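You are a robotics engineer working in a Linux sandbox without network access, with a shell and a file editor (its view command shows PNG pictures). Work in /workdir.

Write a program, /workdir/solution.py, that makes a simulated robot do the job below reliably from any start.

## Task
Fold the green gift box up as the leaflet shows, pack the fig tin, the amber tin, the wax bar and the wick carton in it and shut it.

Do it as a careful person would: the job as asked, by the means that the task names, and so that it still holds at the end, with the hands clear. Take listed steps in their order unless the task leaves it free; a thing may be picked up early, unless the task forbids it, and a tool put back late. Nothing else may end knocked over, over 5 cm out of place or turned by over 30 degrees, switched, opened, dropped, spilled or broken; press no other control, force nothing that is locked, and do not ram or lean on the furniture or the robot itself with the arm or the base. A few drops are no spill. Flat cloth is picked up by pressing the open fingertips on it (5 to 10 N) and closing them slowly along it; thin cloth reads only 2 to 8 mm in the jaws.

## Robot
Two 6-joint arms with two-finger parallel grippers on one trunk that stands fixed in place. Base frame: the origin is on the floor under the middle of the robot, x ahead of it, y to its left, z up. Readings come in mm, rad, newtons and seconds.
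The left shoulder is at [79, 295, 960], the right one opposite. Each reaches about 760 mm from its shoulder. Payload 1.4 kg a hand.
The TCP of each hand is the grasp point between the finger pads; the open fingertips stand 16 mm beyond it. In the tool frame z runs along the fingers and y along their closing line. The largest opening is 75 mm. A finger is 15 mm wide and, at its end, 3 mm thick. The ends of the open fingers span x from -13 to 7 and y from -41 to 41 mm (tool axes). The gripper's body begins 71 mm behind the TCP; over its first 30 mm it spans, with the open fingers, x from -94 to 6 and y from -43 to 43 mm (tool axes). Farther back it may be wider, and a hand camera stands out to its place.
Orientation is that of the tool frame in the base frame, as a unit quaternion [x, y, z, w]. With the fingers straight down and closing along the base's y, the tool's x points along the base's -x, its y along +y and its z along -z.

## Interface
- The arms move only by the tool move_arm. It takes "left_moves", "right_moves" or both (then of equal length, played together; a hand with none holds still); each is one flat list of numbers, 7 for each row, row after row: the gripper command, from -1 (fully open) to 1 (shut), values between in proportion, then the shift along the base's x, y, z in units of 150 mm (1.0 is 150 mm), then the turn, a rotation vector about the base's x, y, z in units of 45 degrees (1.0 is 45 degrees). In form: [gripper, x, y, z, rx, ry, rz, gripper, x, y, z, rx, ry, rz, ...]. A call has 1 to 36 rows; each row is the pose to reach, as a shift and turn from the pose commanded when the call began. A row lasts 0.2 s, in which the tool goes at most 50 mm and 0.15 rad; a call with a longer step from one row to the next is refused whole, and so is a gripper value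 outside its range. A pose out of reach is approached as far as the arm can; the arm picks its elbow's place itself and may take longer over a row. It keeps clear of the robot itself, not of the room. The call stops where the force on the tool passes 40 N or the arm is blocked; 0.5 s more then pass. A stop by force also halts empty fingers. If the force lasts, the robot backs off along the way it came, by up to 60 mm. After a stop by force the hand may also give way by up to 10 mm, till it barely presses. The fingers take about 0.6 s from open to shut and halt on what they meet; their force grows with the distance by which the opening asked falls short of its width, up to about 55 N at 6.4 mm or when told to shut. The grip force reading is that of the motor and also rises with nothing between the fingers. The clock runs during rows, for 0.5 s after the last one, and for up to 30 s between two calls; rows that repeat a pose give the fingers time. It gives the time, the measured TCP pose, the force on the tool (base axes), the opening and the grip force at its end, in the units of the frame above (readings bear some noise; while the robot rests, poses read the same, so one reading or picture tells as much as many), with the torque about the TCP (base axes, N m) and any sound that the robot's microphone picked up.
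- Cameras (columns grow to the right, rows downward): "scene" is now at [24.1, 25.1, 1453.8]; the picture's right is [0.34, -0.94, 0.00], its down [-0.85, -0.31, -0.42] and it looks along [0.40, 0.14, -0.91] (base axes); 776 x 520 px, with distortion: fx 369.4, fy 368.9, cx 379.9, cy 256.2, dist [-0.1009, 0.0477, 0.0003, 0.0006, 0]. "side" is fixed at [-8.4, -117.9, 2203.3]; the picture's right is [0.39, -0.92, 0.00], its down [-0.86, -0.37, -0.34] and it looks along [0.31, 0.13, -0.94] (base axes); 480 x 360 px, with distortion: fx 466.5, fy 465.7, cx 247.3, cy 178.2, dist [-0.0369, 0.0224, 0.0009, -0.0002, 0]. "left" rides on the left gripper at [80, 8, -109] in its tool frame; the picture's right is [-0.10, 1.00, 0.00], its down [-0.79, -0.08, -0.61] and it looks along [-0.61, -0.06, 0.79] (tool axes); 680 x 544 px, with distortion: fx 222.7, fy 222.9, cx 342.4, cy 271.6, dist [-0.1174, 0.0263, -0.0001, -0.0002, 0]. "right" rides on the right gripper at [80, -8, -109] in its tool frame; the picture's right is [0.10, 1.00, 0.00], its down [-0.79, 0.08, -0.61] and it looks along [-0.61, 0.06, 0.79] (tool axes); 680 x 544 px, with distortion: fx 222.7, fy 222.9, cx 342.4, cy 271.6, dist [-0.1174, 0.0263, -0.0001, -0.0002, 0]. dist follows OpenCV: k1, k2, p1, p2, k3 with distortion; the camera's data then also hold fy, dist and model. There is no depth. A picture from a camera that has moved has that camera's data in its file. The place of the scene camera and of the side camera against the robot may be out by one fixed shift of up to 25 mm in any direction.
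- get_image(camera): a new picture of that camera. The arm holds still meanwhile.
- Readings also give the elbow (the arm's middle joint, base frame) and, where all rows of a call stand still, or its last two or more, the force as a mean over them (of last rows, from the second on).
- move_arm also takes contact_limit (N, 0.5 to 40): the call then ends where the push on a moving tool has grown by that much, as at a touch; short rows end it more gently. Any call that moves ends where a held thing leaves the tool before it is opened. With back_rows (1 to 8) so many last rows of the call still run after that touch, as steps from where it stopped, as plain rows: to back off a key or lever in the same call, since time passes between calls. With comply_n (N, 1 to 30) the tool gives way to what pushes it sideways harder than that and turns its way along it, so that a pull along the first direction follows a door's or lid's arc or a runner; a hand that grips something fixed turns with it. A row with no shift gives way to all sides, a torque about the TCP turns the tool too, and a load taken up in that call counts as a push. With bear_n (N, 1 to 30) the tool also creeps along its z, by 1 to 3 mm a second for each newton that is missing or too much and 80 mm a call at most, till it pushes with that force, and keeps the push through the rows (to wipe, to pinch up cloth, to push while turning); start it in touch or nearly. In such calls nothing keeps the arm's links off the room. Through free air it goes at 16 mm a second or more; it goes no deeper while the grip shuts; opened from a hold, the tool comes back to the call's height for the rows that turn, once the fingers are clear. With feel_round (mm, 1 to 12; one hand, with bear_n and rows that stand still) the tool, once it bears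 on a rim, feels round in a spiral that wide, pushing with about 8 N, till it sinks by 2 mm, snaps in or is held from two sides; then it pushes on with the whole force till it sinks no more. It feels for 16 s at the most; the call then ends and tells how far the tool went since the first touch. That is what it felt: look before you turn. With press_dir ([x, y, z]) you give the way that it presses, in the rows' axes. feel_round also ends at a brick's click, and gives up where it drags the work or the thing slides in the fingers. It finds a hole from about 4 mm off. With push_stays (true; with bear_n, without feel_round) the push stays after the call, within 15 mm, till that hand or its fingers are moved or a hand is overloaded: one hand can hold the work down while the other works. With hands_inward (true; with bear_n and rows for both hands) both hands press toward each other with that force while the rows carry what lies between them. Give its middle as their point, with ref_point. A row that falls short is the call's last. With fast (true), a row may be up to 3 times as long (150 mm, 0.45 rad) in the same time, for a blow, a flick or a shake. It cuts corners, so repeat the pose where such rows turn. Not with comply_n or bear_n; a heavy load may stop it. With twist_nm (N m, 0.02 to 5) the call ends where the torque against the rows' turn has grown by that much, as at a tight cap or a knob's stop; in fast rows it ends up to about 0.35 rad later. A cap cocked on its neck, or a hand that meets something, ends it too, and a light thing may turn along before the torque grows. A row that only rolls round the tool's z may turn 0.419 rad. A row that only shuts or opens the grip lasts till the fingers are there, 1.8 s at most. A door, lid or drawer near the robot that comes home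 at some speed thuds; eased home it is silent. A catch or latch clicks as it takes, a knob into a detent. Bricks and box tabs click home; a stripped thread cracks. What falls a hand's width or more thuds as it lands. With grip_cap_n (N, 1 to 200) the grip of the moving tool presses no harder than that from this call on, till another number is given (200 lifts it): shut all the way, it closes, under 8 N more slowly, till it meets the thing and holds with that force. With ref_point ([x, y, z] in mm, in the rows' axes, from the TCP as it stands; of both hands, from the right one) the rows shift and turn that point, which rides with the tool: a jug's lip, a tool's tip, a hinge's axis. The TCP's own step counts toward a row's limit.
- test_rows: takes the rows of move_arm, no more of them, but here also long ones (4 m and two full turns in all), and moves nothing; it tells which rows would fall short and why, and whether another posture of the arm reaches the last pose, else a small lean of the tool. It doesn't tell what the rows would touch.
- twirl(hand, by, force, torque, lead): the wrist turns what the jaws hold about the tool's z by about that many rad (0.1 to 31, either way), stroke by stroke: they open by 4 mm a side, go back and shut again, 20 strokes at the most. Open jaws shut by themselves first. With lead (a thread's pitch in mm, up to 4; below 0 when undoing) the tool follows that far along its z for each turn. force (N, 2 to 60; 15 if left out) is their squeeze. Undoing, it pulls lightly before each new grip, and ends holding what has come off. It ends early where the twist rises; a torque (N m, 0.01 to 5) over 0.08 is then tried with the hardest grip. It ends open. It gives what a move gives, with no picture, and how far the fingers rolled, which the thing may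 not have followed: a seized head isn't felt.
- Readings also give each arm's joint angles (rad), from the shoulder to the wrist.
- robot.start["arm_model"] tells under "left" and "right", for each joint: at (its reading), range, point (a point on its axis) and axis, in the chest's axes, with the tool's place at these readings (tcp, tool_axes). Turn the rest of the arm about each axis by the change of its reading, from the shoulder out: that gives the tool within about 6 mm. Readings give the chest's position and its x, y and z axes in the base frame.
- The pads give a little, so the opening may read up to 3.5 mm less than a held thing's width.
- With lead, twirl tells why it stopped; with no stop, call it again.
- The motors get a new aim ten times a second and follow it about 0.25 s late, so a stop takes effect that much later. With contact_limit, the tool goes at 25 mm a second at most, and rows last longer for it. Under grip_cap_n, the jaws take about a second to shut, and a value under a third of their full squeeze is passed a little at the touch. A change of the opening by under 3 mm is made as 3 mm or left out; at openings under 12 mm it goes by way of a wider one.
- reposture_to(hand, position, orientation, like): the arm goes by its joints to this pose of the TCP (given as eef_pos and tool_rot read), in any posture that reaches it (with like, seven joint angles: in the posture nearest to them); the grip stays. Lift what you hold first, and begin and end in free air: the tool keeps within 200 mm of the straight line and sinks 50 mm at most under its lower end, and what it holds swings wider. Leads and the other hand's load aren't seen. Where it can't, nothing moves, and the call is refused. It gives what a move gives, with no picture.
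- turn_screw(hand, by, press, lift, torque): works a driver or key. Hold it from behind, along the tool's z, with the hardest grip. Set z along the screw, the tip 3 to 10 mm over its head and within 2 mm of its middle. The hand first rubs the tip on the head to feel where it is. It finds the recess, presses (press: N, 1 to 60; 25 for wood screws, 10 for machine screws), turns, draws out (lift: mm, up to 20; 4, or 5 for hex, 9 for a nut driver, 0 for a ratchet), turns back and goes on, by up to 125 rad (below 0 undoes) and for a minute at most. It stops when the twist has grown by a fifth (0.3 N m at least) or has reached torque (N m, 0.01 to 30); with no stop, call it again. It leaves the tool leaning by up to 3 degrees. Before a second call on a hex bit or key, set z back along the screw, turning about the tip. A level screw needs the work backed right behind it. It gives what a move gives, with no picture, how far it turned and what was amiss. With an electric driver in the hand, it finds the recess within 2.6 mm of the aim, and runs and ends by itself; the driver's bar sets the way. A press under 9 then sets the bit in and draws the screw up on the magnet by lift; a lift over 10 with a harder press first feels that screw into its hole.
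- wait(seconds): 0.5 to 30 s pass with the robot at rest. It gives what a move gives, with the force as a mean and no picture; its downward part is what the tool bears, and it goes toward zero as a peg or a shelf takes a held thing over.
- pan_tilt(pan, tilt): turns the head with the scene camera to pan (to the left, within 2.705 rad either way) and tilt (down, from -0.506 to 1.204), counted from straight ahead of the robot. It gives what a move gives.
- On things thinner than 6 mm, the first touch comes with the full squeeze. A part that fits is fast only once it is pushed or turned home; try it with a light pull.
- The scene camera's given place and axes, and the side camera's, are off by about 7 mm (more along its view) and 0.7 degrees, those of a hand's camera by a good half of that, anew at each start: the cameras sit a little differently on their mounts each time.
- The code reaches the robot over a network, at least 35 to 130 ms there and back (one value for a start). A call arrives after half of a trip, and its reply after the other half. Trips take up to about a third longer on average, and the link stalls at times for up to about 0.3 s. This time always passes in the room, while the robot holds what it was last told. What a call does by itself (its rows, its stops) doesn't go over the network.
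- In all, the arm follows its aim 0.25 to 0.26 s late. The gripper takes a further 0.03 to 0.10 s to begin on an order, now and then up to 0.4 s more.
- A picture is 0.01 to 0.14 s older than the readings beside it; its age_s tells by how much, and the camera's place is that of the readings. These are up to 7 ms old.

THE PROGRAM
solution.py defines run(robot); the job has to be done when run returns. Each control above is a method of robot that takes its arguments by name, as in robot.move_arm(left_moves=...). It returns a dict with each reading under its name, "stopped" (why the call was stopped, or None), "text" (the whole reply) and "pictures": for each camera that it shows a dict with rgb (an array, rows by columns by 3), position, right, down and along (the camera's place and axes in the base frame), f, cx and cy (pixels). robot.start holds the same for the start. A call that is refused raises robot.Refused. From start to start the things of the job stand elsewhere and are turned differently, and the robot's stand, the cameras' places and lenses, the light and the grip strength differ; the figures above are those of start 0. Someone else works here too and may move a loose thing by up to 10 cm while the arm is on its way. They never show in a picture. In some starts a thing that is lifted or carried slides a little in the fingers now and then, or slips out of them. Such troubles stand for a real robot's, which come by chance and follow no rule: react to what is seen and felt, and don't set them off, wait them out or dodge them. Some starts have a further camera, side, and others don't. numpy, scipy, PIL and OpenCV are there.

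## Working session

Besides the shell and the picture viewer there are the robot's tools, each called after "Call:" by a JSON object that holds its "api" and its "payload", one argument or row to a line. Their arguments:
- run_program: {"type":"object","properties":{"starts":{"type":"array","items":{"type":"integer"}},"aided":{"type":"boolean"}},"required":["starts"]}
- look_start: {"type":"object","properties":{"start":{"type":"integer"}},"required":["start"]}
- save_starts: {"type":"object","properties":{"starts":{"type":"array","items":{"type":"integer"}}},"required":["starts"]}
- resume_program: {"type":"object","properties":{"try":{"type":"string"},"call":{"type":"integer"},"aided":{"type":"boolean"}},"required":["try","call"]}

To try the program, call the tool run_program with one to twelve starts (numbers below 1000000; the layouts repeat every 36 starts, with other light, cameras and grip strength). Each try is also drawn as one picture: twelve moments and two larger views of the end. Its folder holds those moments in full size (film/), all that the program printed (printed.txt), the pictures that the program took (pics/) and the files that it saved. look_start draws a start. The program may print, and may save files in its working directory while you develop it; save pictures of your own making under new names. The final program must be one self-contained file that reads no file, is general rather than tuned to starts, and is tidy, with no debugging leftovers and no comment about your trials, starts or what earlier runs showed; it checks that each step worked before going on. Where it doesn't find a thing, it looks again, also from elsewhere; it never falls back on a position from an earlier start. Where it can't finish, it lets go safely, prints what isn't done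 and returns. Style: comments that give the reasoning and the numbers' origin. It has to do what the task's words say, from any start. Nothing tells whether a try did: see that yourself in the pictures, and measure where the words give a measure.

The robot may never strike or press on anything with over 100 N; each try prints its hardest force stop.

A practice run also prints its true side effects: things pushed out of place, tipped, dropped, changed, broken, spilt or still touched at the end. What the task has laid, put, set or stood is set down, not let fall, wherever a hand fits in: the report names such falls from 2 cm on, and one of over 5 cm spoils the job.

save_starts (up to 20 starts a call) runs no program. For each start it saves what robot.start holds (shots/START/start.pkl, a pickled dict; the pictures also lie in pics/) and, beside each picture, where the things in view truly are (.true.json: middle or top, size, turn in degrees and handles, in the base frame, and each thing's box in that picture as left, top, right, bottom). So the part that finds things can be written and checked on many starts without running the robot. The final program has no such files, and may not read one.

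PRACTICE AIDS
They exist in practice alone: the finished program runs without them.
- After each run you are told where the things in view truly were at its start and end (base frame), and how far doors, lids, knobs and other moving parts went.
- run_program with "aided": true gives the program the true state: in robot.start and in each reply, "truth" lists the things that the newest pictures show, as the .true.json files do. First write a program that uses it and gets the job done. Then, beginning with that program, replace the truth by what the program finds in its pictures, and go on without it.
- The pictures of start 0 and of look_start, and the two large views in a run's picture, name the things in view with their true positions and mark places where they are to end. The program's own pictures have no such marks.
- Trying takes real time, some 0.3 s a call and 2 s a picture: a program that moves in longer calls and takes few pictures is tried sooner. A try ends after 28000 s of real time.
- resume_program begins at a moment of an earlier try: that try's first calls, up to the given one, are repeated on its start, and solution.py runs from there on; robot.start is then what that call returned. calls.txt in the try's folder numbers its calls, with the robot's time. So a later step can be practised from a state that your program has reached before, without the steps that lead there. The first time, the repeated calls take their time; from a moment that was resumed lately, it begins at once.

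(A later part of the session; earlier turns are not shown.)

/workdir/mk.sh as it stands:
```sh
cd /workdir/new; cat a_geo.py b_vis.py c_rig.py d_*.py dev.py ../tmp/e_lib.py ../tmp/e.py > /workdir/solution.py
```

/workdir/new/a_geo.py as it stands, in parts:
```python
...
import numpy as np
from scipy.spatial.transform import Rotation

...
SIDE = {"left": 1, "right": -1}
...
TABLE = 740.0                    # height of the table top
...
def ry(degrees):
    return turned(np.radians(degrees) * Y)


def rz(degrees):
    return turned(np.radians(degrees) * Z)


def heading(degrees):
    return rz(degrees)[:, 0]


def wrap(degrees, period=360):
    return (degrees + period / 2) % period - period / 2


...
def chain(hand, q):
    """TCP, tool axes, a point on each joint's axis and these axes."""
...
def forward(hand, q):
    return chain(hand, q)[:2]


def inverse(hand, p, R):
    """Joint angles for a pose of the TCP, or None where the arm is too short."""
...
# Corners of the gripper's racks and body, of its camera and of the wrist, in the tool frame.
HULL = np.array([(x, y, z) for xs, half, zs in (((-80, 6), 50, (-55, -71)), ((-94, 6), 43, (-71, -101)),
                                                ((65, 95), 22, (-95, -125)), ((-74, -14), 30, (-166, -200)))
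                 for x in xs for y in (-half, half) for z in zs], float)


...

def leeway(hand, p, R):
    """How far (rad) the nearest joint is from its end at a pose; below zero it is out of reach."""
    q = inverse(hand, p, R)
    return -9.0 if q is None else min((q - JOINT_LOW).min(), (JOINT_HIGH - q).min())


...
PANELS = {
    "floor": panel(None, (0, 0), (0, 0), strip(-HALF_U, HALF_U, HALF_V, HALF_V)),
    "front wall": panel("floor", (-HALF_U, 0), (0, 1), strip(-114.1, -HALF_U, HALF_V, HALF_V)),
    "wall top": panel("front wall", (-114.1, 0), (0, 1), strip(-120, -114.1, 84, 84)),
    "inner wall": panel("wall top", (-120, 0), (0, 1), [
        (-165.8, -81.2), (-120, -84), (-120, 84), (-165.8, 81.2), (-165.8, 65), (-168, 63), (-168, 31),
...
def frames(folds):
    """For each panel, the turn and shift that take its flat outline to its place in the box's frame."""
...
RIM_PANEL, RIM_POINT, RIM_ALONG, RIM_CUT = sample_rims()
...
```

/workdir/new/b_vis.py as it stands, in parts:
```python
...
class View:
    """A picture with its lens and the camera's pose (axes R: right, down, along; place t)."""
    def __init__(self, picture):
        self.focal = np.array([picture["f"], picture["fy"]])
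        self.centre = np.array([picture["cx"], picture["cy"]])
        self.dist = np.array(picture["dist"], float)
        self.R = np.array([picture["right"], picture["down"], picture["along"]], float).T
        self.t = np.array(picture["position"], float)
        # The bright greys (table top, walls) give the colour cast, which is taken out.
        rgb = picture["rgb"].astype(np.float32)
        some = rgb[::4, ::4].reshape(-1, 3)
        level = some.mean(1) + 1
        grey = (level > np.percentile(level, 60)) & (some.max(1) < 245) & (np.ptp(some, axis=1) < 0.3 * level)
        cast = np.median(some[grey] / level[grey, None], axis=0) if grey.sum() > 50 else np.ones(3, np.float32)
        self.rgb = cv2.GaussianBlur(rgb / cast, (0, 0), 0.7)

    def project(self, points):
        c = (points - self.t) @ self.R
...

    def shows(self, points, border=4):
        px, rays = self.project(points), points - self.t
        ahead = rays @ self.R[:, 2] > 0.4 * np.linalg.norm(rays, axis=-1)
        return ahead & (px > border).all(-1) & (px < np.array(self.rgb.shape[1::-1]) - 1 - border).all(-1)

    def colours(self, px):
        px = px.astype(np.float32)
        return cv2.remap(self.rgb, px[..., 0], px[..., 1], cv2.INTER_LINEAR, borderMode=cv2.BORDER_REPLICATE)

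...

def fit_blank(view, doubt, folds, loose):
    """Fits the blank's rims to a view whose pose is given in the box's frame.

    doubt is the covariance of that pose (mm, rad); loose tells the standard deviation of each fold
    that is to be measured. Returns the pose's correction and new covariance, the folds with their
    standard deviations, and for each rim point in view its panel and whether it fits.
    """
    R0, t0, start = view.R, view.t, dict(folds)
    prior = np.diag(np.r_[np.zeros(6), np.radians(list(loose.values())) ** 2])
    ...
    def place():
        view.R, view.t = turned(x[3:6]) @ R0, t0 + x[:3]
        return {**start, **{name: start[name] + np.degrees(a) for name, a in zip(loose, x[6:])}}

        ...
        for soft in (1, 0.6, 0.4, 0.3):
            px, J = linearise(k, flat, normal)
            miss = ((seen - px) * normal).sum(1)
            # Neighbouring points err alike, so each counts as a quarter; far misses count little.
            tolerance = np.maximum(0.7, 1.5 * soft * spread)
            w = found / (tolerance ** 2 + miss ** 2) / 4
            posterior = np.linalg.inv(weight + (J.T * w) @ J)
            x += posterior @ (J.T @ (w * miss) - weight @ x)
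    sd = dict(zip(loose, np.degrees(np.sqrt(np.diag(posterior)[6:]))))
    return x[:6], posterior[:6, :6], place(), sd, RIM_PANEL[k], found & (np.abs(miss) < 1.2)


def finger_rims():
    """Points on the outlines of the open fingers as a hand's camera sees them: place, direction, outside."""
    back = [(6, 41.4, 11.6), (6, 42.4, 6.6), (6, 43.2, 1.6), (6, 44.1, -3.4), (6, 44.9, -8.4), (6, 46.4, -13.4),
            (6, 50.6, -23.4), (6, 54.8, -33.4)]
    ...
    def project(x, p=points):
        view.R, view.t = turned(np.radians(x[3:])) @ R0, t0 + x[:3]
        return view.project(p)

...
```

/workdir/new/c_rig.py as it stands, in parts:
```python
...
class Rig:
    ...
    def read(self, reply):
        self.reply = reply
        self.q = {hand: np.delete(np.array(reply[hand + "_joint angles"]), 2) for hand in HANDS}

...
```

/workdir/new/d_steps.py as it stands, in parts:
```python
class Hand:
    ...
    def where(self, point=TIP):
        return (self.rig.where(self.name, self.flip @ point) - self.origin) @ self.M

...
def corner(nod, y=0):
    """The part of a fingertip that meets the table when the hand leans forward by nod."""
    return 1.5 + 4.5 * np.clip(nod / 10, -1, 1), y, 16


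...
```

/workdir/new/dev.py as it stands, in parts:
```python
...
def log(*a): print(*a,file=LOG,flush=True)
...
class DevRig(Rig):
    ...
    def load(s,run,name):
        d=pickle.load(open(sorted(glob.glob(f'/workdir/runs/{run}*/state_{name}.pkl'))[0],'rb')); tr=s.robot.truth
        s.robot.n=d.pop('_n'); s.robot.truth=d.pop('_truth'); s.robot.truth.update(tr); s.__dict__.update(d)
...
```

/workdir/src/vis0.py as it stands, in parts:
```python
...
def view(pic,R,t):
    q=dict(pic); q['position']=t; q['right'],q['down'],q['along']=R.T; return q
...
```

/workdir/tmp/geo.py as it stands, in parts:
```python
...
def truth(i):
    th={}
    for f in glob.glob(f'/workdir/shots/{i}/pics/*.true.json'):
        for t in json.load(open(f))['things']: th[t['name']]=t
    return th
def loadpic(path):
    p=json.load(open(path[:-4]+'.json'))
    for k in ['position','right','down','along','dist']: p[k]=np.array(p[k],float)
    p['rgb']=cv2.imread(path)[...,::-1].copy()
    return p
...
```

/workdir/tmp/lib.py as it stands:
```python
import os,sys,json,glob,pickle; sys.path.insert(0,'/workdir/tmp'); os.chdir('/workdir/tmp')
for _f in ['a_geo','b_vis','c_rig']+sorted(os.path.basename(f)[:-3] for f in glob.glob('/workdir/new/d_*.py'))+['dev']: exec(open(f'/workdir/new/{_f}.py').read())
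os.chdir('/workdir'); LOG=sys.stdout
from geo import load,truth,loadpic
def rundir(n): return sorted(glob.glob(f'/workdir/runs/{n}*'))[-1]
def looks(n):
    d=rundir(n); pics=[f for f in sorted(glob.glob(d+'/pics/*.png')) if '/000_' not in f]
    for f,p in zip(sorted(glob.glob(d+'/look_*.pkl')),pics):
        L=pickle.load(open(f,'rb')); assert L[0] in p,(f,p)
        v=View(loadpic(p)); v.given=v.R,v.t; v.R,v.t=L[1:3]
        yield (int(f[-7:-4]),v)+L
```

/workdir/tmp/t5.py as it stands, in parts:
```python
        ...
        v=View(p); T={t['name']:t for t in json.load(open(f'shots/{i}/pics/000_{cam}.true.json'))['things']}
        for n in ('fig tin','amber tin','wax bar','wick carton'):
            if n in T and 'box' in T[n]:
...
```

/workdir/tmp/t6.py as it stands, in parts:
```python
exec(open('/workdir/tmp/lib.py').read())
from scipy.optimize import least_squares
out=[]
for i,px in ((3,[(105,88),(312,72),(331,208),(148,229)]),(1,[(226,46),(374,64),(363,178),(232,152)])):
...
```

View /workdir/tmp/a.png

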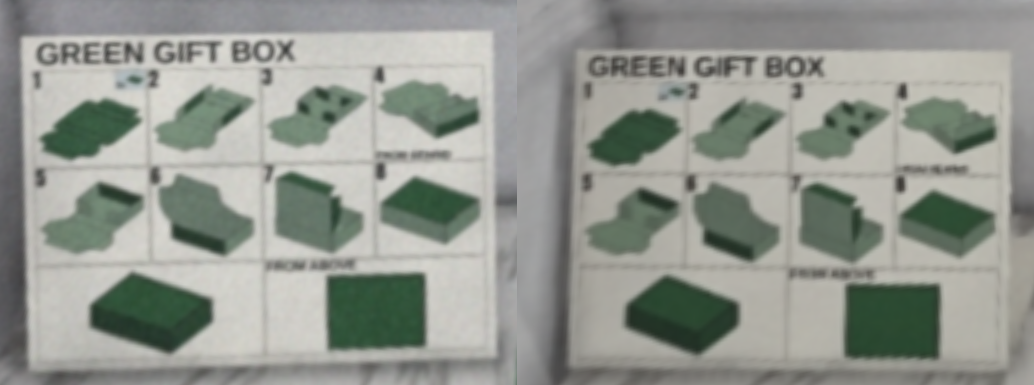

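```bash
cd /workdir; cat > new/b_wfind.py <<'E'
# ---------------------------------------------------------------- finding things

# The table is searched in a plan view of these cells (base frame).
CELL = 4
PLAN = np.stack(np.meshgrid(np.arange(0, 1000.0, CELL), np.arange(-640, 800.0, CELL), TABLE, indexing="ij"), -1)[:, :, 0]
TABLE_SIZE = np.array([584, 944])

# The leaflet is an A3 sheet that leans back. Its frame: origin at the right end of its foot, y along
# the foot. The lower six of its green drawings, measured on it: middle, width and height.
SHEET_SIZE, SHEET = (420, 297), np.array([Y, ry(30) @ Z])
DRAWINGS = [(np.array([s, t]) + np.array([(-1, -1), (1, -1), (1, 1), (-1, 1)]) * (w / 2, h / 2)) @ SHEET for s, t, w, h in (
    (108, 43, 85, 66), (306, 45, 85, 56), (58, 136, 66, 42), (160, 136, 52, 50), (258, 125, 46, 46), (352, 131, 56, 42))]


def brick(length, width, height):
    return np.array(list(product((-0.5, 0.5), repeat=3))) * (length, width, height)


def drum(width, height):
    return np.array([width / 2 * heading(a) + z * Z for a in range(0, 360, 15) for z in (-height / 2, height / 2)])


# name: corners round its middle, hue (degrees from red toward yellow), how far that may be out, chroma
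GOODS = {
    "fig tin": (drum(49, 19), -23, 26, 0.3),
    "amber tin": (drum(49, 19), 54, 12, 0.8),
    "wax bar": (brick(70, 36, 18), 76, 24, 0.17),
    "wick carton": (brick(88, 30, 18), 26, 15, 0.7),
}


def plan_view(view, image):
    """A one-channel image of a view, laid on the table; nan where the table is out of sight."""
    px = view.project(PLAN).astype(np.float32)
    # The top of the arms' plate reaches to x = 170 at z = 855.
    over_plate = view.t[0] + (PLAN[..., 0] - view.t[0]) * (view.t[2] - 855) / (view.t[2] - TABLE) < 182
    hidden = ~view.shows(PLAN) | over_plate & (view.t[0] < 170)
    return np.where(hidden, np.nan, cv2.remap(image, px[..., 0], px[..., 1], cv2.INTER_LINEAR))


def greenness(view):
    """In plan: 1 on green, -1 on what is light and not green, 0 where a dark hand may hide something."""
    r, g, _ = np.moveaxis(view.rgb, -1, 0)
    green = (g - r) / (g + r + 10) > 0.09
    return np.nan_to_num(plan_view(view, np.where(green, 1, -1.0 * (g > 0.5 * np.percentile(g, 70))).astype(np.float32)))


def cast(view, polygons, pose, corner, size):
    """The cells, counted from a corner, that polygons at a pose (x, y, yaw) cover as seen from the view."""
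    cells = np.zeros(size, np.float32)
    for polygon in polygons:
        p = polygon @ rz(pose[2]).T + (*pose[:2], TABLE)
        p = view.t + (p - view.t) * ((TABLE - view.t[2]) / (p[:, 2:] - view.t[2]))
        cv2.fillPoly(cells, [np.round(16 * (p[:, 1::-1] - corner[::-1]) / CELL).astype(np.int32)], 1, shift=4)
    return cells


def locate(view, green, polygons, guess, yaws, half=110):
    """The pose (x, y, yaw) at which polygons best cover the green and have none round them, and the
    share of their area that is then seen to be green. The guess only sets the perspective."""
    padded, best = cv2.copyMakeBorder(green, *[half] * 4, cv2.BORDER_CONSTANT), (-np.inf,)
    for yaw in yaws:
        inside = cast(view, polygons, (*guess[:2], yaw), np.array(guess[:2]) - half * CELL, (2 * half + 1,) * 2)
        score = cv2.matchTemplate(padded, 2 * inside - cv2.dilate(inside, np.ones((7, 7))), cv2.TM_CCORR)
        i, j = np.unravel_index(score.argmax(), score.shape)
        if score[i, j] > best[0]:
            seen = padded[i:i + 2 * half + 1, j:j + 2 * half + 1][inside > 0] > 0.5
            best = score[i, j], np.array([*PLAN[i, j, :2], yaw]), seen.mean()
    return best[1:]


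def card(folds):
    """All panels' outlines in the box's frame."""
    return [np.c_[PANELS[name][3], 0 * PANELS[name][3][:, 0]] @ R.T + t for name, (R, t) in frames(folds).items()]


def locate_box(view, folds, guess):
    green, polygons = greenness(view), card(folds)
    pose, _ = locate(view, green, polygons, guess, range(0, 360, 6))
    return locate(view, green, polygons, pose, pose[2] + np.arange(-6, 7))


def locate_leaflet(view, box):
    green = greenness(view) * (1 - cv2.dilate(cast(view, card({}), box, PLAN[0, 0, :2], PLAN.shape[:2]), np.ones((5, 5))))
    pose = 600, 150
    for step in (8, 4, 2):
        pose, share = locate(view, green, DRAWINGS, pose, range(-24, 25, step), 130)
    return pose, share


def locate_table(view, inside):
    """The table's near right corner: where a rectangle of its size has the most contrast along its edges."""
    level = plan_view(view, np.log(view.rgb.mean(-1) + 5))
    m, n = TABLE_SIZE // CELL
    rise = [np.nan_to_num(np.roll(level, -1, axis) - np.roll(level, 1, axis)) for axis in (0, 1)]
    across, along = (cv2.GaussianBlur(cv2.boxFilter(np.clip(r, -0.15, 0.15), -1, size, anchor=(0, 0), normalize=False), (3, 3), 0)
                     for r, size in zip(rise, ((n, 1), (1, m))))
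    score = across[:-m, :-n] - across[m:, :-n] + along[:-m, :-n] - 0.5 * along[:-m, n:]
    corners = PLAN[:-m, :-n, :2]
    for point in inside:
        score[((corners > point) | (corners + TABLE_SIZE < point)).any(-1)] = -np.inf
    return corners[np.unravel_index(score.argmax(), score.shape)]


def patches(view, name):
    """Outlines (pixels) of the patches that have a thing's hue, cut at several strengths of colour."""
    _, hue, spread, chroma = GOODS[name]
    r, g, b = np.moveaxis(cv2.GaussianBlur(view.rgb, (0, 0), 0.7) / (view.rgb.mean(-1, keepdims=True) + 5), -1, 0)
    colour = (r - g + 1j * ((r + g) / 2 - b)) * np.exp(-1j * np.radians(hue))
    for share in (0.25, 0.4, 0.55, 0.7):
        mask = ((np.abs(np.angle(colour, True)) < spread) & (np.abs(colour) > share * chroma)).astype(np.uint8)
        mask = cv2.morphologyEx(cv2.morphologyEx(mask, cv2.MORPH_CLOSE, np.ones((3, 3))), cv2.MORPH_OPEN, np.ones((4, 4)))
        for outline in cv2.findContours(mask, cv2.RETR_EXTERNAL, cv2.CHAIN_APPROX_NONE)[0]:
            if len(outline) > 30:
                yield outline[:, 0].astype(np.float32)


def hull(view, corners):
    px = view.project(corners)
    return px[cv2.convexHull(px.astype(np.float32), returnPoints=False)[:, 0]]


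def fit_solid(view, outline, corners, start, sd):
    """Fits the outline of a convex solid, whose corners are a function of some numbers, to a patch.
    Returns the numbers, and how well the two cover each other (1 at best)."""
    points = outline[::1 + len(outline) // 80]

    def misses(x):
        a = hull(view, corners(start + sd * x[1:]))
        normal = (np.roll(a, -1, 0) - a)[:, ::-1] * (1, -1)
        normal /= np.linalg.norm(normal, axis=1, keepdims=True) + 1e-9
        miss = (points @ normal.T - (a * normal).sum(1)).max(1) + 0.5 + 0.3 * x[0]
        return np.r_[miss / (1 + miss ** 2 / 2) ** 0.3, x]

    found = start + sd * least_squares(misses, np.zeros(len(start) + 1), max_nfev=25).x[1:]
    masks = [cv2.fillPoly(np.zeros(view.rgb.shape[:2], np.uint8), [np.round(16 * p).astype(np.int32)], 1, shift=4)
             for p in (outline, hull(view, corners(found)))]
    return found, np.minimum(*masks).sum() / np.maximum(*masks).sum()


def locate_good(view, name, allowed, floor=TABLE):
    """A thing that lies flat, with its middle at an allowed place: its x, y, yaw and the goodness of the fit."""
    shape, best = GOODS[name][0], (None, 0)
    height = floor + shape[:, 2].max()

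    def corners(x):
        return shape @ rz(x[2]).T + (*x[:2], height)

    for outline in patches(view, name):
        rays = view.rays(outline)
        if rays[:, 2].max() < -0.15:
            ground = view.t[:2] + rays[:, :2] * ((height - view.t[2]) / rays[:, 2:])
            middle, (a, b), yaw = cv2.minAreaRect(ground.astype(np.float32))
            start = np.array([*middle, yaw + 90 * (a < b)])
            if allowed(start[:2]) and 0.5 < cv2.contourArea(outline) / cv2.contourArea(hull(view, corners(start)).astype(np.float32)) < 1.5:
                best = max(best, fit_solid(view, outline, corners, start, np.array([20, 20, 30])), key=lambda fit: fit[1])
    return best


E
python - <<'E'
import re
p='/workdir/new/b_vis.py'; s=open(p).read()
s=s.replace('''    def shows(self''','''    def rays(self, px):
        (fx, fy), (cx, cy) = self.focal, self.centre
        flat = cv2.undistortPoints(px[:, None], np.array([[fx, 0, cx], [0, fy, cy], [0, 0, 1]]), self.dist)[:, 0]
        rays = np.c_[flat, np.ones(len(flat))] @ self.R.T
        return rays / np.linalg.norm(rays, axis=1, keepdims=True)

    def shows(self''',1); open(p,'w').write(s)
p='/workdir/new/a_geo.py'; s=open(p).read()
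s=s.replace('from scipy.spatial','from scipy.optimize import least_squares\nfrom scipy.spatial',1); open(p,'w').write(s)
p='/workdir/tmp/lib.py'; s=open(p).read().replace("'b_vis',","'b_vis','b_wfind',"); open(p,'w').write(s)
E
sed -i 's/b_vis.py/b_vis.py b_wfind.py/' mk.sh
cat > tmp/t7.py <<'E'
exec(open('/workdir/tmp/lib.py').read())
import time
res={}; ims=[]
for i in range(36):
    t0=time.time(); v=View(load(i)['pictures']['scene']); T=truth(i); b=T['green gift box']
    box,sh=locate_box(v,{},(400,0)); lf,s2=locate_leaflet(v,box); tb=locate_table(v,[box[:2]]); t1=time.time()
    off=box[:2]-b['centre'][:2]; G=[]
    for n in GOODS:
        x,q=locate_good(v,n,lambda p:((p>tb)&(p<tb+TABLE_SIZE)).all())
        G.append('   -    ' if x is None else '%s%s %.2f'%(x[:2]-off-T[n]['centre'][:2],'' if 'tin' in n else '%.0f'%wrap(x[2]-T[n]['yaw'],180),q))
    print(i,box,'%.0f %.2f'%(wrap(box[2]-b['yaw']-90),sh),off,'leaf',lf,'%.2f'%s2,'table',tb,lf[:2]-tb,*G,'%.1f %.1f'%(t1-t0,time.time()-t1))
    res[i]=box,lf,tb,{n:(*T[n]['centre'][:2],T[n]['yaw']) for n in GOODS}
pickle.dump(res,open('tmp/layouts.pkl','wb'))
E
python tmp/t7.py
```

```text
0 [444 80 310] -1 0.90 [-19 16] leaf [636 204 -2] 0.32 table [264 -324] [372 528] [-2 5] 0.91 [4 2] 0.95 [58 268]-19 0.70 [1 -15]-4 0.53 0.4 0.3
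1 [492 148 182] -1 0.76 [-9 3] leaf [684 264 -2] 0.48 table [324 -276] [360 540] [10 12] 0.88    -     [-5 -16]0 0.92 [3 -10]-0 0.93 0.4 0.2
2 [444 -56 19] 0 0.79 [-10 -12] leaf [420 -596 24] 0.00 table [268 -464] [152 -132] [-6 -2] 0.95 [-3 -5] 0.92 [0 -1]-0 0.89    -     0.4 0.3
3 [464 -100 355] -2 0.92 [-1 8] leaf [672 32 0] 0.51 table [280 -512] [392 544] [-8 1] 0.87 [-5 4] 0.96 [4 -4]-1 0.94 [2 -6]0 0.96 0.4 0.3
4 [324 -24 22] -1 0.84 [9 1] leaf [600 164 2] 0.20 table [220 -408] [380 572] [5 -10] 0.94 [2 -7] 0.93 [-3 -1]0 0.94 [-3 -1]4 0.91 0.4 0.3
5 [400 -4 4] 1 0.88 [7 -14] leaf [512 220 -4] 0.21 table [212 -364] [300 584] [1 -3] 0.92 [-2 -4] 0.95 [-8 1]2 0.92 [-6 0]1 0.94 0.4 0.3
6 [440 52 354] 0 0.86 [-12 -4] leaf [616 216 0] 0.26 table [220 -352] [396 568] [-2 -2] 0.94 [-2 -1] 0.96 [-4 -1]-1 0.94 [-4 -1]-0 0.94 0.4 0.3
7 [332 44 7] 1 0.82 [13 -13] leaf [612 196 4] 0.21 table [216 -356] [396 552] [6 -0] 0.92 [5 -3] 0.78 [-5 -7]-1 0.71 [-3 -8]1 0.93 0.4 0.3
8 [412 -108 349] 0 0.91 [15 6] leaf [560 52 -4] 0.49 table [212 -484] [348 536] [-1 5] 0.90 [4 5] 0.94 [-6 -8]2 0.92 [1 -7]0 0.96 0.4 0.3
9 [328 4 10] -1 0.83 [8 20] leaf [532 180 -8] 0.19 table [208 -372] [324 552] [1 1] 0.92 [2 0] 0.95 [1 -10]-4 0.71 [3 -4]-0 0.95 0.4 0.3
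10 [476 48 10] 0 0.94 [19 -10] leaf [356 272 -22] 0.00 table [292 -312] [64 584] [-2 -5] 0.91 [1 -5] 0.96 [233 -451]-51 0.74 [-3 0]-1 0.95 0.4 0.3
11 [380 48 348] 0 0.83 [1 -20] leaf [480 236 -4] 0.30 table [200 -312] [280 548] [1 0] 0.93    -     [-1 -3]2 0.94 [-1 -2]-0 0.95 0.4 0.2
12 [316 28 11] 1 0.78 [10 20] leaf [616 184 8] 0.19 table [216 -376] [400 560] [-2 -3] 0.93 [-3 -2] 0.94 [-4 1]-0 0.90 [-1 4]-0 0.64 0.4 0.3
13 [388 -12 2] 0 0.94 [-10 15] leaf [556 180 -2] 0.23 table [184 -380] [372 560] [-1 2] 0.95 [-2 1] 0.96 [-4 -2]-0 0.95 [-2 -3]0 0.96 0.4 0.3
14 [324 -112 20] 0 0.81 [-27 -13] leaf [772 468 -8] 0.15 table [176 -436] [596 904] [-1 -4] 0.91 [-0 3] 0.70 [3 -1]0 0.91 [4 -1]-2 0.80 0.4 0.3
15 [320 40 2] 0 0.83 [-22 -10] leaf [568 184 6] 0.21 table [172 -348] [396 532] [1 4] 0.92 [-1 4] 0.95 [3 -5]-1 0.90 [0 -6]-0 0.87 0.4 0.3
16 [284 -8 16] 0 0.76 [-14 -11] leaf [452 196 -8] 0.24 table [136 -356] [316 552] [3 -0] 0.95 [2 -2] 0.95 [8 -12]0 0.80 [1 -9]-0 0.64 0.4 0.3
17 [420 72 338] 0 0.76 [5 16] leaf [580 224 0] 0.22 table [200 -324] [380 548] [2 1] 0.92 [2 9] 0.63 [-2 -6]2 0.89 [-6 -5]-1 0.91 0.4 0.2
18 [396 80 -2] 0 0.93 [10 3] leaf [536 216 -8] 0.28 table [244 -340] [292 556] [1 2] 0.92 [0 0] 0.96 [4 -5]-0 0.93 [4 -4]-0 0.95 0.4 0.3
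19 [348 52 344] 1 0.81 [-16 13] leaf [624 160 4] 0.18 table [216 -640] [408 800] [2 1] 0.93    -     [1 -0]-1 0.91 [-4 -0]-2 0.59 0.4 0.2
20 [292 36 344] 0 0.77 [-31 -9] leaf [552 148 4] 0.27 table [168 -412] [384 560] [-6 -8] 0.71 [-5 -3] 0.93 [-3 -2]-0 0.95 [-4 -4]-2 0.89 0.4 0.3
21 [376 60 348] 1 0.88 [-19 0] leaf [440 184 -12] 0.18 table [172 -344] [268 528] [6 1] 0.95 [6 4] 0.94 [-0 -3]1 0.89 [8 14]3 0.51 0.4 0.3
22 [316 36 352] 0 0.85 [10 9] leaf [592 172 0] 0.28 table [216 -392] [376 564] [-6 -3] 0.97 [-5 -4] 0.95 [-4 0]1 0.95 [-2 0]-1 0.94 0.4 0.3
23 [376 100 340] -1 0.72 [3 23] leaf [548 216 -4] 0.26 table [188 -316] [360 532] [-2 2] 0.92 [-6 2] 0.87 [-2 -14]-0 0.93 [-4 -9]1 0.92 0.4 0.3
24 [416 -4 -2] 0 0.92 [-21 7] leaf [908 572 22] 0.15 table [128 -396] [780 968] [-3 -12] 0.58 [-4 -4] 0.95 [-4 -4]1 0.95 [-4 -5]-3 0.81 0.4 0.3
25 [472 -64 330] -1 0.95 [-19 0] leaf [572 116 -8] 0.48 table [256 -452] [316 568] [-2 -4] 0.94 [-3 -8] 0.78 [-1 1]1 0.92 [-0 -2]-0 0.95 0.4 0.2
26 [376 -44 348] 1 0.93 [16 2] leaf [916 476 14] 0.14 table [248 -440] [668 916] [1 1] 0.94 [1 2] 0.94 [-41 -516]-17 0.64 [-2 -5]1 0.94 0.5 0.3
27 [444 80 347] 0 0.91 [12 9] leaf [628 220 -2] 0.24 table [240 -288] [388 508] [-2 -0] 0.96 [-2 -1] 0.95 [-2 -5]-1 0.94 [-1 -6]2 0.82 0.4 0.3
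28 [304 -4 2] -1 0.82 [-35 2] leaf [552 160 -2] 0.28 table [164 -640] [388 800] [2 -1] 0.97 [-9 -3] 0.58 [2 -12]-8 0.82 [5 -5]-1 0.95 0.4 0.2
29 [392 -72 343] 0 0.90 [-7 0] leaf [900 468 20] 0.17 table [200 -452] [700 920] [-2 -8] 0.95 [-3 -7] 0.94 [-20 14]-3 0.64 [2 -2]-1 0.96 0.4 0.3
30 [352 96 347] 1 0.76 [-15 3] leaf [576 204 2] 0.27 table [160 -340] [416 544] [5 4] 0.95 [5 5] 0.96 [2 -7]3 0.89 [-9 17]1 0.71 0.5 0.3
31 [296 96 354] -1 0.70 [20 1] leaf [536 264 -4] 0.23 table [220 -432] [316 696] [2 -5] 0.56 [1 1] 0.94 [3 -5]-1 0.93 [2 -7]-0 0.94 0.4 0.3
32 [336 100 344] 1 0.70 [-7 11] leaf [544 264 10] 0.28 table [196 -284] [348 548] [-4 -1] 0.93    -     [-6 -1]-1 0.92 [-5 -1]0 0.94 0.4 0.2
33 [372 104 348] 0 0.71 [7 25] leaf [532 284 6] 0.29 table [156 -268] [376 552] [-1 -2] 0.94 [-2 0] 0.95 [-6 -6]-2 0.89 [-5 -6]0 0.94 0.5 0.3
34 [448 -100 285] 1 0.84 [-10 10] leaf [420 92 -24] 0.16 table [168 -448] [252 540] [2 -9] 0.96 [-0 -6] 0.97 [-5 -3]1 0.95 [-3 -4]2 0.91 0.5 0.3
35 [464 112 330] 0 0.85 [10 23] leaf [176 156 -18] 0.00 table [284 -324] [-108 480] [-2 -3] 0.61    -     [-114 -413]-76 0.63 [-1 0]-0 0.94 0.5 0.2
```

```bash
cd /workdir; cat tmp/guard.py | head -30; grep -h "SHORT\|falls short" runs/0[3-8]*/log.txt | grep -o "SHORT.\{0,120\}" | sed 's/[0-9]\+/N/g' | sort | uniq -c | sort -rn | head -5; grep -h "look " runs/0[3-8]*/log.txt | awk '{split($4,a,"/"); if (a[2]>0) print $3=="scene"?"s":"h", int(10*a[1]/a[2])}' | sort | uniq -c | tr '\n' ';'; python - <<'E'
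import pickle,numpy as np
A=np.array([np.r_[d['left_eef_pos'],d['right_eef_pos']] for d in (pickle.load(open(f'/workdir/shots/{i}/start.pkl','rb')) for i in range(36))]); print(A.min(0),A.max(0))
E
```

```text
exec(open('/workdir/tmp/lib.py').read())
from scipy.optimize import least_squares
from scipy.spatial import ConvexHull, cKDTree
o=pickle.load(open('/workdir/runs/015_start13/probe.pkl','rb'))
D=[]
for x in o:
    if x['row'] is None or x['row']<3: continue
    p,R=x['ps'][x['row']-1]; p=p-np.array([0,x['short'],0])
    D.append((x['L'],x['gl'],(p,R),x['gr']))
def surf(P,st=4):
    P=np.array(P,float); H=ConvexHull(P); out=[]
    for a,b,c in P[H.simplices]:
        n=int(max(np.linalg.norm(a-b),np.linalg.norm(a-c),np.linalg.norm(b-c))/st)+1
        for i in range(n+1):
            for j in range(n+1-i): out.append(a+(b-a)*i/n+(c-a)*j/n)
    out=np.array(out); return out[np.unique(np.round(out/(st*.7)),axis=0,return_index=True)[1]]
def box(x,y,z): return surf([(a,b,c) for a in x for b in y for c in z])
def cyl(cx,r,z): return surf([(cx+r*np.cos(a),r*np.sin(a),c) for a in np.arange(0,6.28,.4) for c in z])
FIN=surf([(6,0,16),(6,3,16),(-3,0,16),(-3,3,16),(6,9,-13),(6,17,-33),(6,0,-55),(6,28,-55),(-33,0,-25),(-55,0,-35),(-55,15,-35),(-80,0,-55),(-80,28,-55)])
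FIX=dict(body=box((-94,6),(-43,43),(-101,-71)),rack=box((-80,-8),(-50,50),(-71,-55)),motor=cyl(-44,30,(-101,-200)),cam=box((70,95),(-15,15),(-125,-98)))
def cloud(pose,g):
    w=(1-g)/2*37.5; F=FIN+[0,w,0]; parts=dict(FIX,f=np.vstack([F,F*[1,-1,1]]))
    return np.vstack(list(parts.values())),np.concatenate([[k]*len(v) for k,v in parts.items()])
if __name__=='__main__':
    import collections; c=collections.defaultdict(list)
    for L,gl,Rr,gr in D:
        A,na=cloud(L,gl); B,nb=cloud(Rr,gr)
        d,j=cKDTree(A@L[1].T+L[0]).query(B@Rr[1].T+Rr[0]); i=d.argmin()
        c[tuple(sorted((str(na[j[i]]),str(nb[i]))))].append((d[i],*A[j[i]],*B[i]))
    for k,v in c.items(): v=np.array(v); print(k,len(v),np.percentile(v[:,0],[0,10,50,90,100]))
      3 SHORT: row N (row N: joint N at its end (N is at the shoulder); short by N.N mm and N.N rad)'] 
      1 SHORT: row N (row N: the arm would meet the robot's body; short by N.N mm and N.N rad)"] 
      1 SHORT: row N (row N: the arm would meet the other arm; short by N.N mm and N.N rad)'] ls=N
      1 SHORT: row N (row N: the arm would meet the other arm; short by N.N mm and N.N rad)'] iw=N rfe=N wt=N
      1 SHORT: row N (row N: the arm would meet the other arm; short by N.N mm and N.N rad)'] iw=N ls=N wt=N BOX[N N N -
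      1 h 1;      5 h 2;      4 h 3;     22 h 4;     20 h 5;     41 h 6;     18 h 7;     14 h 8;      1 s 1;     16 s 7;      6 s 8;      8 s 9;[ 209.4   58.9  948.8  240.1 -490.   950.7] [ 377.7  518.9 1024.6  377.8   -6.4 1022.4]
```

```bash
cd /workdir; mkdir -p old1; cp new/*.py old1/; python - <<'E'
p='/workdir/new/a_geo.py'; s=open(p).read()
s=s.replace('''HULL = np.array([(x, y, z) for xs, half, zs in (((-80, 6), 50, (-55, -71)), ((-94, 6), 43, (-71, -101)),
                                                ((65, 95), 22, (-95, -125)), ((-74, -14), 30, (-166, -200)))
                 for x in xs for y in (-half, half) for z in zs], float)
''','''HULL = np.array([(x, y, z) for xs, half, zs in (((-80, 6), 50, (-55, -71)), ((-94, 6), 43, (-71, -101)),
                                                ((65, 95), 22, (-95, -125)), ((-74, -14), 30, (-166, -200)))
                 for x in np.linspace(*xs, 3) for y in (-half, 0, half) for z in zs], float)
''')
s=s.replace('''def leeway(hand, p, R):''','''def bones(hand, p, R):
    """Points along the forearm, the wrist and the gripper."""
    points = chain(hand, inverse(hand, p, R))[2]
    joints = points[2], points[3], points[4], p + R @ (-44, 0, -80)
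    return np.concatenate([np.linspace(a, b, n) for a, b, n in zip(joints, joints[1:], (10, 4, 4))])


def leeway(hand, p, R):''')
open(p,'w').write(s)

p='/workdir/new/b_vis.py'; s=open(p).read()
s=s.replace('''    sd = dict(zip(loose, np.degrees(np.sqrt(np.diag(posterior)[6:]))))
    return x[:6], posterior[:6, :6], place(), sd, RIM_PANEL[k], found & (np.abs(miss) < 1.2)
''','''    sd = dict(zip(loose, np.degrees(np.sqrt(np.diag(posterior)[6:]))))
    fits = found & (np.abs(miss) < 1.2)
    # A rim that has the dark grey of a hand on one side could not be found, and does not count.
    r, g, _ = np.moveaxis(view.colours(px[:, None] + normal[:, None] * np.array([[-3], [3]])), -1, 0)
    counts = fits | ~(((g - r) / (g + r + 10) < 0.07) & (g < 0.5 * view.light)).any(1)
    return Fit(x[:6], posterior[:6, :6], place(), sd, RIM_PANEL[k][counts], fits[counts])
''')
s=s.replace('''        self.rgb = cv2.GaussianBlur(rgb / cast, (0, 0), 0.7)
''','''        self.rgb = cv2.GaussianBlur(rgb / cast, (0, 0), 0.7)
        self.light = np.percentile(level, 70)
''')
s=s.replace('''def fit_blank(''','''Fit = namedtuple("Fit", "correction doubt folds sd panels fits")


def fit_blank(''')
open(p,'w').write(s)
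p='/workdir/new/a_geo.py'; s=open(p).read()
s=s.replace('import re\n','import re\nfrom collections import namedtuple\n',1); open(p,'w').write(s)
p='/workdir/new/b_wfind.py'; s=open(p).read()
s=s.replace('0.5 * np.percentile(g, 70)','0.5 * view.light'); open(p,'w').write(s)
E
cat > tmp/t8.py <<'E'
exec(open('/workdir/tmp/lib.py').read())
import time
for run in sys.argv[1:]:
    d=rundir(run); out=[]
    for f in sorted(glob.glob(d+'/look_*.pkl')):
        L=pickle.load(open(f,'rb')); n=int(f[-7:-4])
        # the picture of that look
        cands=[p for p in sorted(glob.glob(d+f'/pics/*_{L[0]}.png')) if '/000_' not in p]; best=None
        for p in cands:
            j=json.load(open(p[:-4]+'.json'))
            if L[0]=='scene': best=p if best is None else best; continue
            pos=forward(L[0],L[5][L[0]]); e=np.linalg.norm(np.array(j['position'])-pos[0]-pos[1]@(80,8*SIDE[L[0]],-109))
            if best is None or e<best[0]: best=e,p
        if L[0]=='scene': continue
        v=View(loadpic(best[1])); r=[]
        for sh in (0,25,60):
            v.R,v.t=L[1],L[2]+[sh*.8,sh*.6,0]; t0=time.time()
            fit=fit_blank(v,np.diag(np.repeat([2,.008],3)**2),L[3],{}); r.append('%d/%d'%(fit.fits.sum(),len(fit.fits)) if fit else '-'); 
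            if fit and sh==0: r[-1]+='=%.2f'%fit.fits.mean()
        out.append('%d%s '%(n,L[0][0])+' '.join(r))
    print(run,' | '.join(out),time.time()-t0)
E
python tmp/t8.py 033 050 052 060 080 083
```

```text
033 118l 215/239=0.90 111/246 15/295 | 123l 214/234=0.91 130/253 12/288 | 156l 104/110=0.95 12/102 7/90 | 165l 103/110=0.94 23/108 7/94 0.060042619705200195
050 202l 119/154=0.77 2/158 0/170 0.06795287132263184
052 216l 238/271=0.88 66/226 3/243 | 222r 83/267=0.31 62/260 53/232 | 230r 139/292=0.48 137/305 2/333 | 232r 137/279=0.49 127/276 55/315 | 234r 6/167=0.04 5/162 1/159 | 242r 90/179=0.50 54/176 2/186 | 251r 108/369=0.29 126/347 60/320 | 253r 90/182=0.49 83/214 0/213 | 261r 230/371=0.62 208/378 7/401 0.07076096534729004
060 235r 187/237=0.79 83/225 87/265 | 241r 272/314=0.87 76/288 6/280 | 246r 191/205=0.93 74/174 25/158 | 252r 231/239=0.97 55/205 4/186 | 257r 320/382=0.84 155/324 2/212 | 263r 305/330=0.92 119/336 4/255 | 265r 151/169=0.89 6/187 14/206 0.06983685493469238
080 267r 242/282=0.86 70/270 1/153 | 278r 299/340=0.88 108/319 1/212 | 282l 226/265=0.85 91/258 6/221 | 287l 223/286=0.78 74/247 5/239 | 294r 155/205=0.76 50/227 20/221 | 305r 157/182=0.86 12/135 2/138 | 317l 158/222=0.71 41/208 10/198 | 328l 168/228=0.74 13/201 4/131 0.0599055290222168
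083 355r 414/477=0.87 212/502 108/367 | 357l 204/247=0.83 38/246 21/189 0.07065796852111816
```

```bash
cd /workdir; sed -n '/^def front/,$p' runs/043*/solution.py | tail -n +12 | cut -c1-200; cut -c1-130 runs/040*/log.txt | head -16;  cut -c1-120 runs/043*/log.txt; cut -c1-120 runs/050*/log.txt | head -44
```

```text
        return hand.at(p,rx(-tilt),width,(1.5,-width/2,16),-force*ray(phi))
    hand.go(hand.at((0,4,60),rx(-45),0),at(0,45,25,20),at(20,45,22,16),at(40,45,18,12,6),at(60,45,15,9,8),at(80,42,12,9,10),at(95,40,9,9,10),step=10)
    hand.go(at(100,40,9,18,6),at(110,36,5),at(125,32,3),step=10); hand.go(at(140,22,2,32,2),step=10); rig.save('half')
    hand.go(at(152,8,2,38,0),step=10)
    hand.go(hand.at((0,-9,8),rx(3),20),rest=3)
    hand.go(hand.at((0,-7,8),rx(5),14),rest=3)
    hand.grip(0); hand.go(hand.at((0,-3,8),rx(5),0),rest=4,grip_cap_n=12)
    hand.go(hand.at((0,-3,8),rx(5),0),rest=4,grip_cap_n=200)
    hand.go(hand.at((0,-3,8),rx(-3),0),rest=4);rig.picture('left'); log(rig.tfolds())
    hand.grip(40); hand.go(hand.at((0,-3,16),rx(-3)),rest=3,grip_cap_n=200); hand.go(*hand.rise(90)); hand.rig.picture('left')
    hand.park(); holder.go(grasp(28,90)); holder.grip(40); holder.go(grasp(28,90),grasp(28,90),grasp(-35,90),step=15); holder.park()
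def run(robot):
    r=start(robot,('040','up')); r.cheat=True; r.quiet=False
    front(r); r.unsure(3,2); r.look('scene'); r.save('front'); log(r.tfolds())
173  r [25 -111 80] is [26 -113 78] F [1 0 2] w40.7 g0  BOX[393 23 741 -91 0]
   look 174 right  155/190 moved [0.7 -0.1 -1.2] box [381 24] -90.5 off [-11.9 1.5 -1.5] 0.5 
175  r [25 -92 20] is [30 -96 16] F [0 -1 2] w40.7 g0  
176  r [25 -92 20] is [28 -94 16] F [0 -1 1] w1.5 g58  BOX[390 24 741 -91 0]
177  r [25 -85 21] is [26 -85 21] F [1 -2 2] w1.5 g58  rs=92 BOX[394 26 744 -91 2]
178  l [-181 -60 25] is [-179 -60 24] F [1 0 2] w0.0 g44  
179  l [-177 -60 7] is [-174 -62 5] F [0 1 2] w0.0 g44  
   look 180 left  213/353 moved [-1.5 3.2 -1.2] box [382 24] -90.7 off [-12.3 -1.5 -4.1] 0.3 tilt 2 
181  r [28 -85 43] is [31 -86 41] F [-3 3 -1] w1.5 g58  bw=2 rs=90 BOX[392 22 763 -91 7]
183  l [-154 -60 4] is [-151 -64 1] F [-1 -1 1] w0.0 g43  
184  r [25 -85 21] is [28 -89 14] F [4 -2 13] w1.7 g58  bw=0 fw=23 iw=8 rs=92 wt=10 BOX[394 23 741 -91 0]
184  l [-144 -60 29] is [-140 -63 27] F [-2 1 -1] w0.0 g44  
185  l [-105 -60 14] is [-102 -64 15] F [-2 -0 2] w0.0 g43  fw=43
186  l [-90 -60 30] is [-84 -64 29] F [-1 -1 -3] w0.0 g44  fw=60 iw=5 wt=5
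187  l [-67 -60 36] is [-66 -63 33] F [-5 0 -0] w0.0 g44  fw=90 iw=1 wt=1
SAVED up at call 188
189  l [-62 -60 40] is [-61 -62 40] F [-7 0 12] w33.1 g2  iw=11 lfe=116 wt=67
190  l [-52 -60 24] is [-49 -61 32] F [-4 -0 9] w39.5 g10  iw=20 lfe=108 rfe=92 wt=83
    STOP 191 stopped in row 3 (left hand): the held thing left the tool; the commanded pose is now the measured one [2 1
192  l [-52 -60 20] is [-50 -60 24] F [-2 -1 5] w33.8 g1  iw=34 lfe=93 wt=94
SAVED half at call 192
193  l [-53 -60 15] is [-52 -61 19] F [-4 -3 4] w27.4 g2  iw=44 wt=100
    STOP 194 stopped in row 5 (left hand): the held thing left the tool; the commanded pose is now the measured one [-3 
195  l [-56 -60 8] is [-57 -61 12] F [-2 -1 2] w17.9 g2  iw=91 lfe=91 rfe=90 wt=76 BOX[396 23 741 -91 0]
196  l [-59 -60 8] is [-60 -61 12] F [-5 -4 4] w13.5 g9  iw=102 wt=72
197  l [-63 -60 8] is [-62 -60 12] F [1 1 3] w13.5 g8  
198  l [-63 -60 8] is [-62 -59 12] F [-1 0 4] w8.4 g37  iw=110 wt=70
199  l [-62 -60 8] is [-62 -58 12] F [4 3 3] w7.4 g31  iw=112 lfe=90 wt=68
{'right side': 91.7, 'right front ear': 89.6, 'left side': 70.6, 'left front ear': 89.6, 'right back ear': 90.6, 'front 
201  l [-62 -60 16] is [-60 -59 14] F [2 1 -2] w40.5 g1  fw=88 iw=84
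202  l [-60 -59 90] is [-58 -60 88] F [-0 0 -0] w40.5 g0  fw=53 iw=61 lfe=87 wt=51
204  l [-200 -26 116] is [-201 -28 115] F [0 -2 -1] w40.5 g0  
205  r [25 -86 21] is [27 -88 18] F [-1 3 -3] w1.5 g58  rs=90 BOX[392 22 742 -91 0]
206  r [25 -86 84] is [27 -90 80] F [-1 1 -1] w39.5 g0  rs=83
207  r [249 -20 116] is [251 -23 114] F [-1 -4 0] w39.5 g0  
   look 208 scene  358/438  box [378 25] -91.1 off [-13.6 3.1 -1.1] -0.1 
SAVED front at call 208
{'right side': 82.9, 'right front ear': 89.4, 'left side': 70.6, 'left front ear': 86.9, 'right back ear': 90.6, 'front 
193  l [-53 -60 15] is [-51 -60 20] F [-3 -2 6] w28.7 g2  iw=42 wt=100
       90.5 99.8 42.4 tab [-29.6 0.0 9.3]
194  l [-56 -60 4] is [-55 -60 15] F [-4 -3 7] w21.1 g4  iw=58 lfe=91
       90.5 99.8 58.3 tab [-41.4 0.0 2.7]
195  l [-60 -60 4] is [-58 -60 14] F [1 3 7] w16.1 g10  iw=84 rfe=90 wt=82
       90.5 81.6 84.4 tab [-47.8 0.0 2.5]
    STOP 196 row 3 (left hand): the held thing left the tool; the comman
197  l [-62 -60 4] is [-63 -56 11] F [1 1 1] w9.3 g0  iw=104 wt=74
       90.3 74.5 104.4 tab [-58.9 0.0 1.9]
198  l [-62 -60 10] is [-62 -58 13] F [-3 -1 0] w7.0 g48  
       90.2 75.7 104.7 tab [-60.1 0.0 1.8]
199  l [-62 -60 10] is [-62 -58 13] F [-3 -2 -1] w8.6 g2  wt=76
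       90.1 76.4 103.4 tab [-59.6 0.0 1.7]
wall at -3.4319215104552256
200  l [-62 -60 12] is [-63 -60 11] F [2 2 -1] w11.6 g0  iw=102
       90.1 76.8 102.2 tab [-58.9 0.0 1.7]
201  l [-62 55 70] is [-60 54 69] F [-2 -4 -0] w0.0 g45  ls=89
       90.0 77.5 101.5 tab [-58.9 0.0 1.6]
SAVED caught at call 201
   look 202 left  121/162 moved [1.3 -2.0 -0.1] box [382 25] -90.6 off [-13.2 0.8 -1.1] -0.6 
203  l [-61 55 50] is [-62 55 51] F [-0 -1 2] w0.0 g45  wt=78
       90.0 77.9 101.0 tab [-58.8 0.0 1.6]
    SOUND 204 heard: click, click ['heard']
204  l [-61 55 50] is [-62 55 49] F [0 1 9] w0.0 g44 ['heard: click, click'] iw=96 wt=83
       89.9 83.3 95.8 tab [-58.9 0.0 1.1]
205  l [-61 55 50] is [-62 54 47] F [-1 -1 16] w0.0 g45  
       89.9 83.7 95.4 tab [-58.9 0.0 1.0]
206  l [-61 55 50] is [-62 53 45] F [-0 0 22] w0.0 g44  iw=90 wt=90
       90.0 89.6 89.5 tab [-58.8 0.0 0.4]
207  l [-61 55 50] is [-63 51 39] F [-1 -1 27] w0.0 g44  
       90.0 90.3 88.9 tab [-58.9 0.0 0.3]
208  l [-61 55 90] is [-60 56 90] F [-1 -0 -2] w0.0 g44  BOX[396 24 741 -90 0]
       90.0 90.3 88.9 tab [-58.9 0.0 0.3]
210  l [-199 -25 116] is [-201 -25 112] F [1 3 0] w0.0 g44  
211  r [25 -86 21] is [26 -89 16] F [-1 3 -1] w1.5 g58  BOX[392 24 743 -91 1]
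212  r [25 -86 84] is [25 -90 80] F [1 0 -3] w39.5 g0  BOX[392 24 741 -91 0]
213  r [250 -21 116] is [253 -24 114] F [-1 -6 0] w39.5 g0  
   look 214 scene  394/434  box [378 27] -90.9 off [-13.9 2.7 -1.1] 0.1 
SAVED front at call 214
{'right side': 91.6, 'right front ear': 89.6, 'left side': 89.2, 'left front ear': 89.6, 'right back ear': 90.6, 'front 
```

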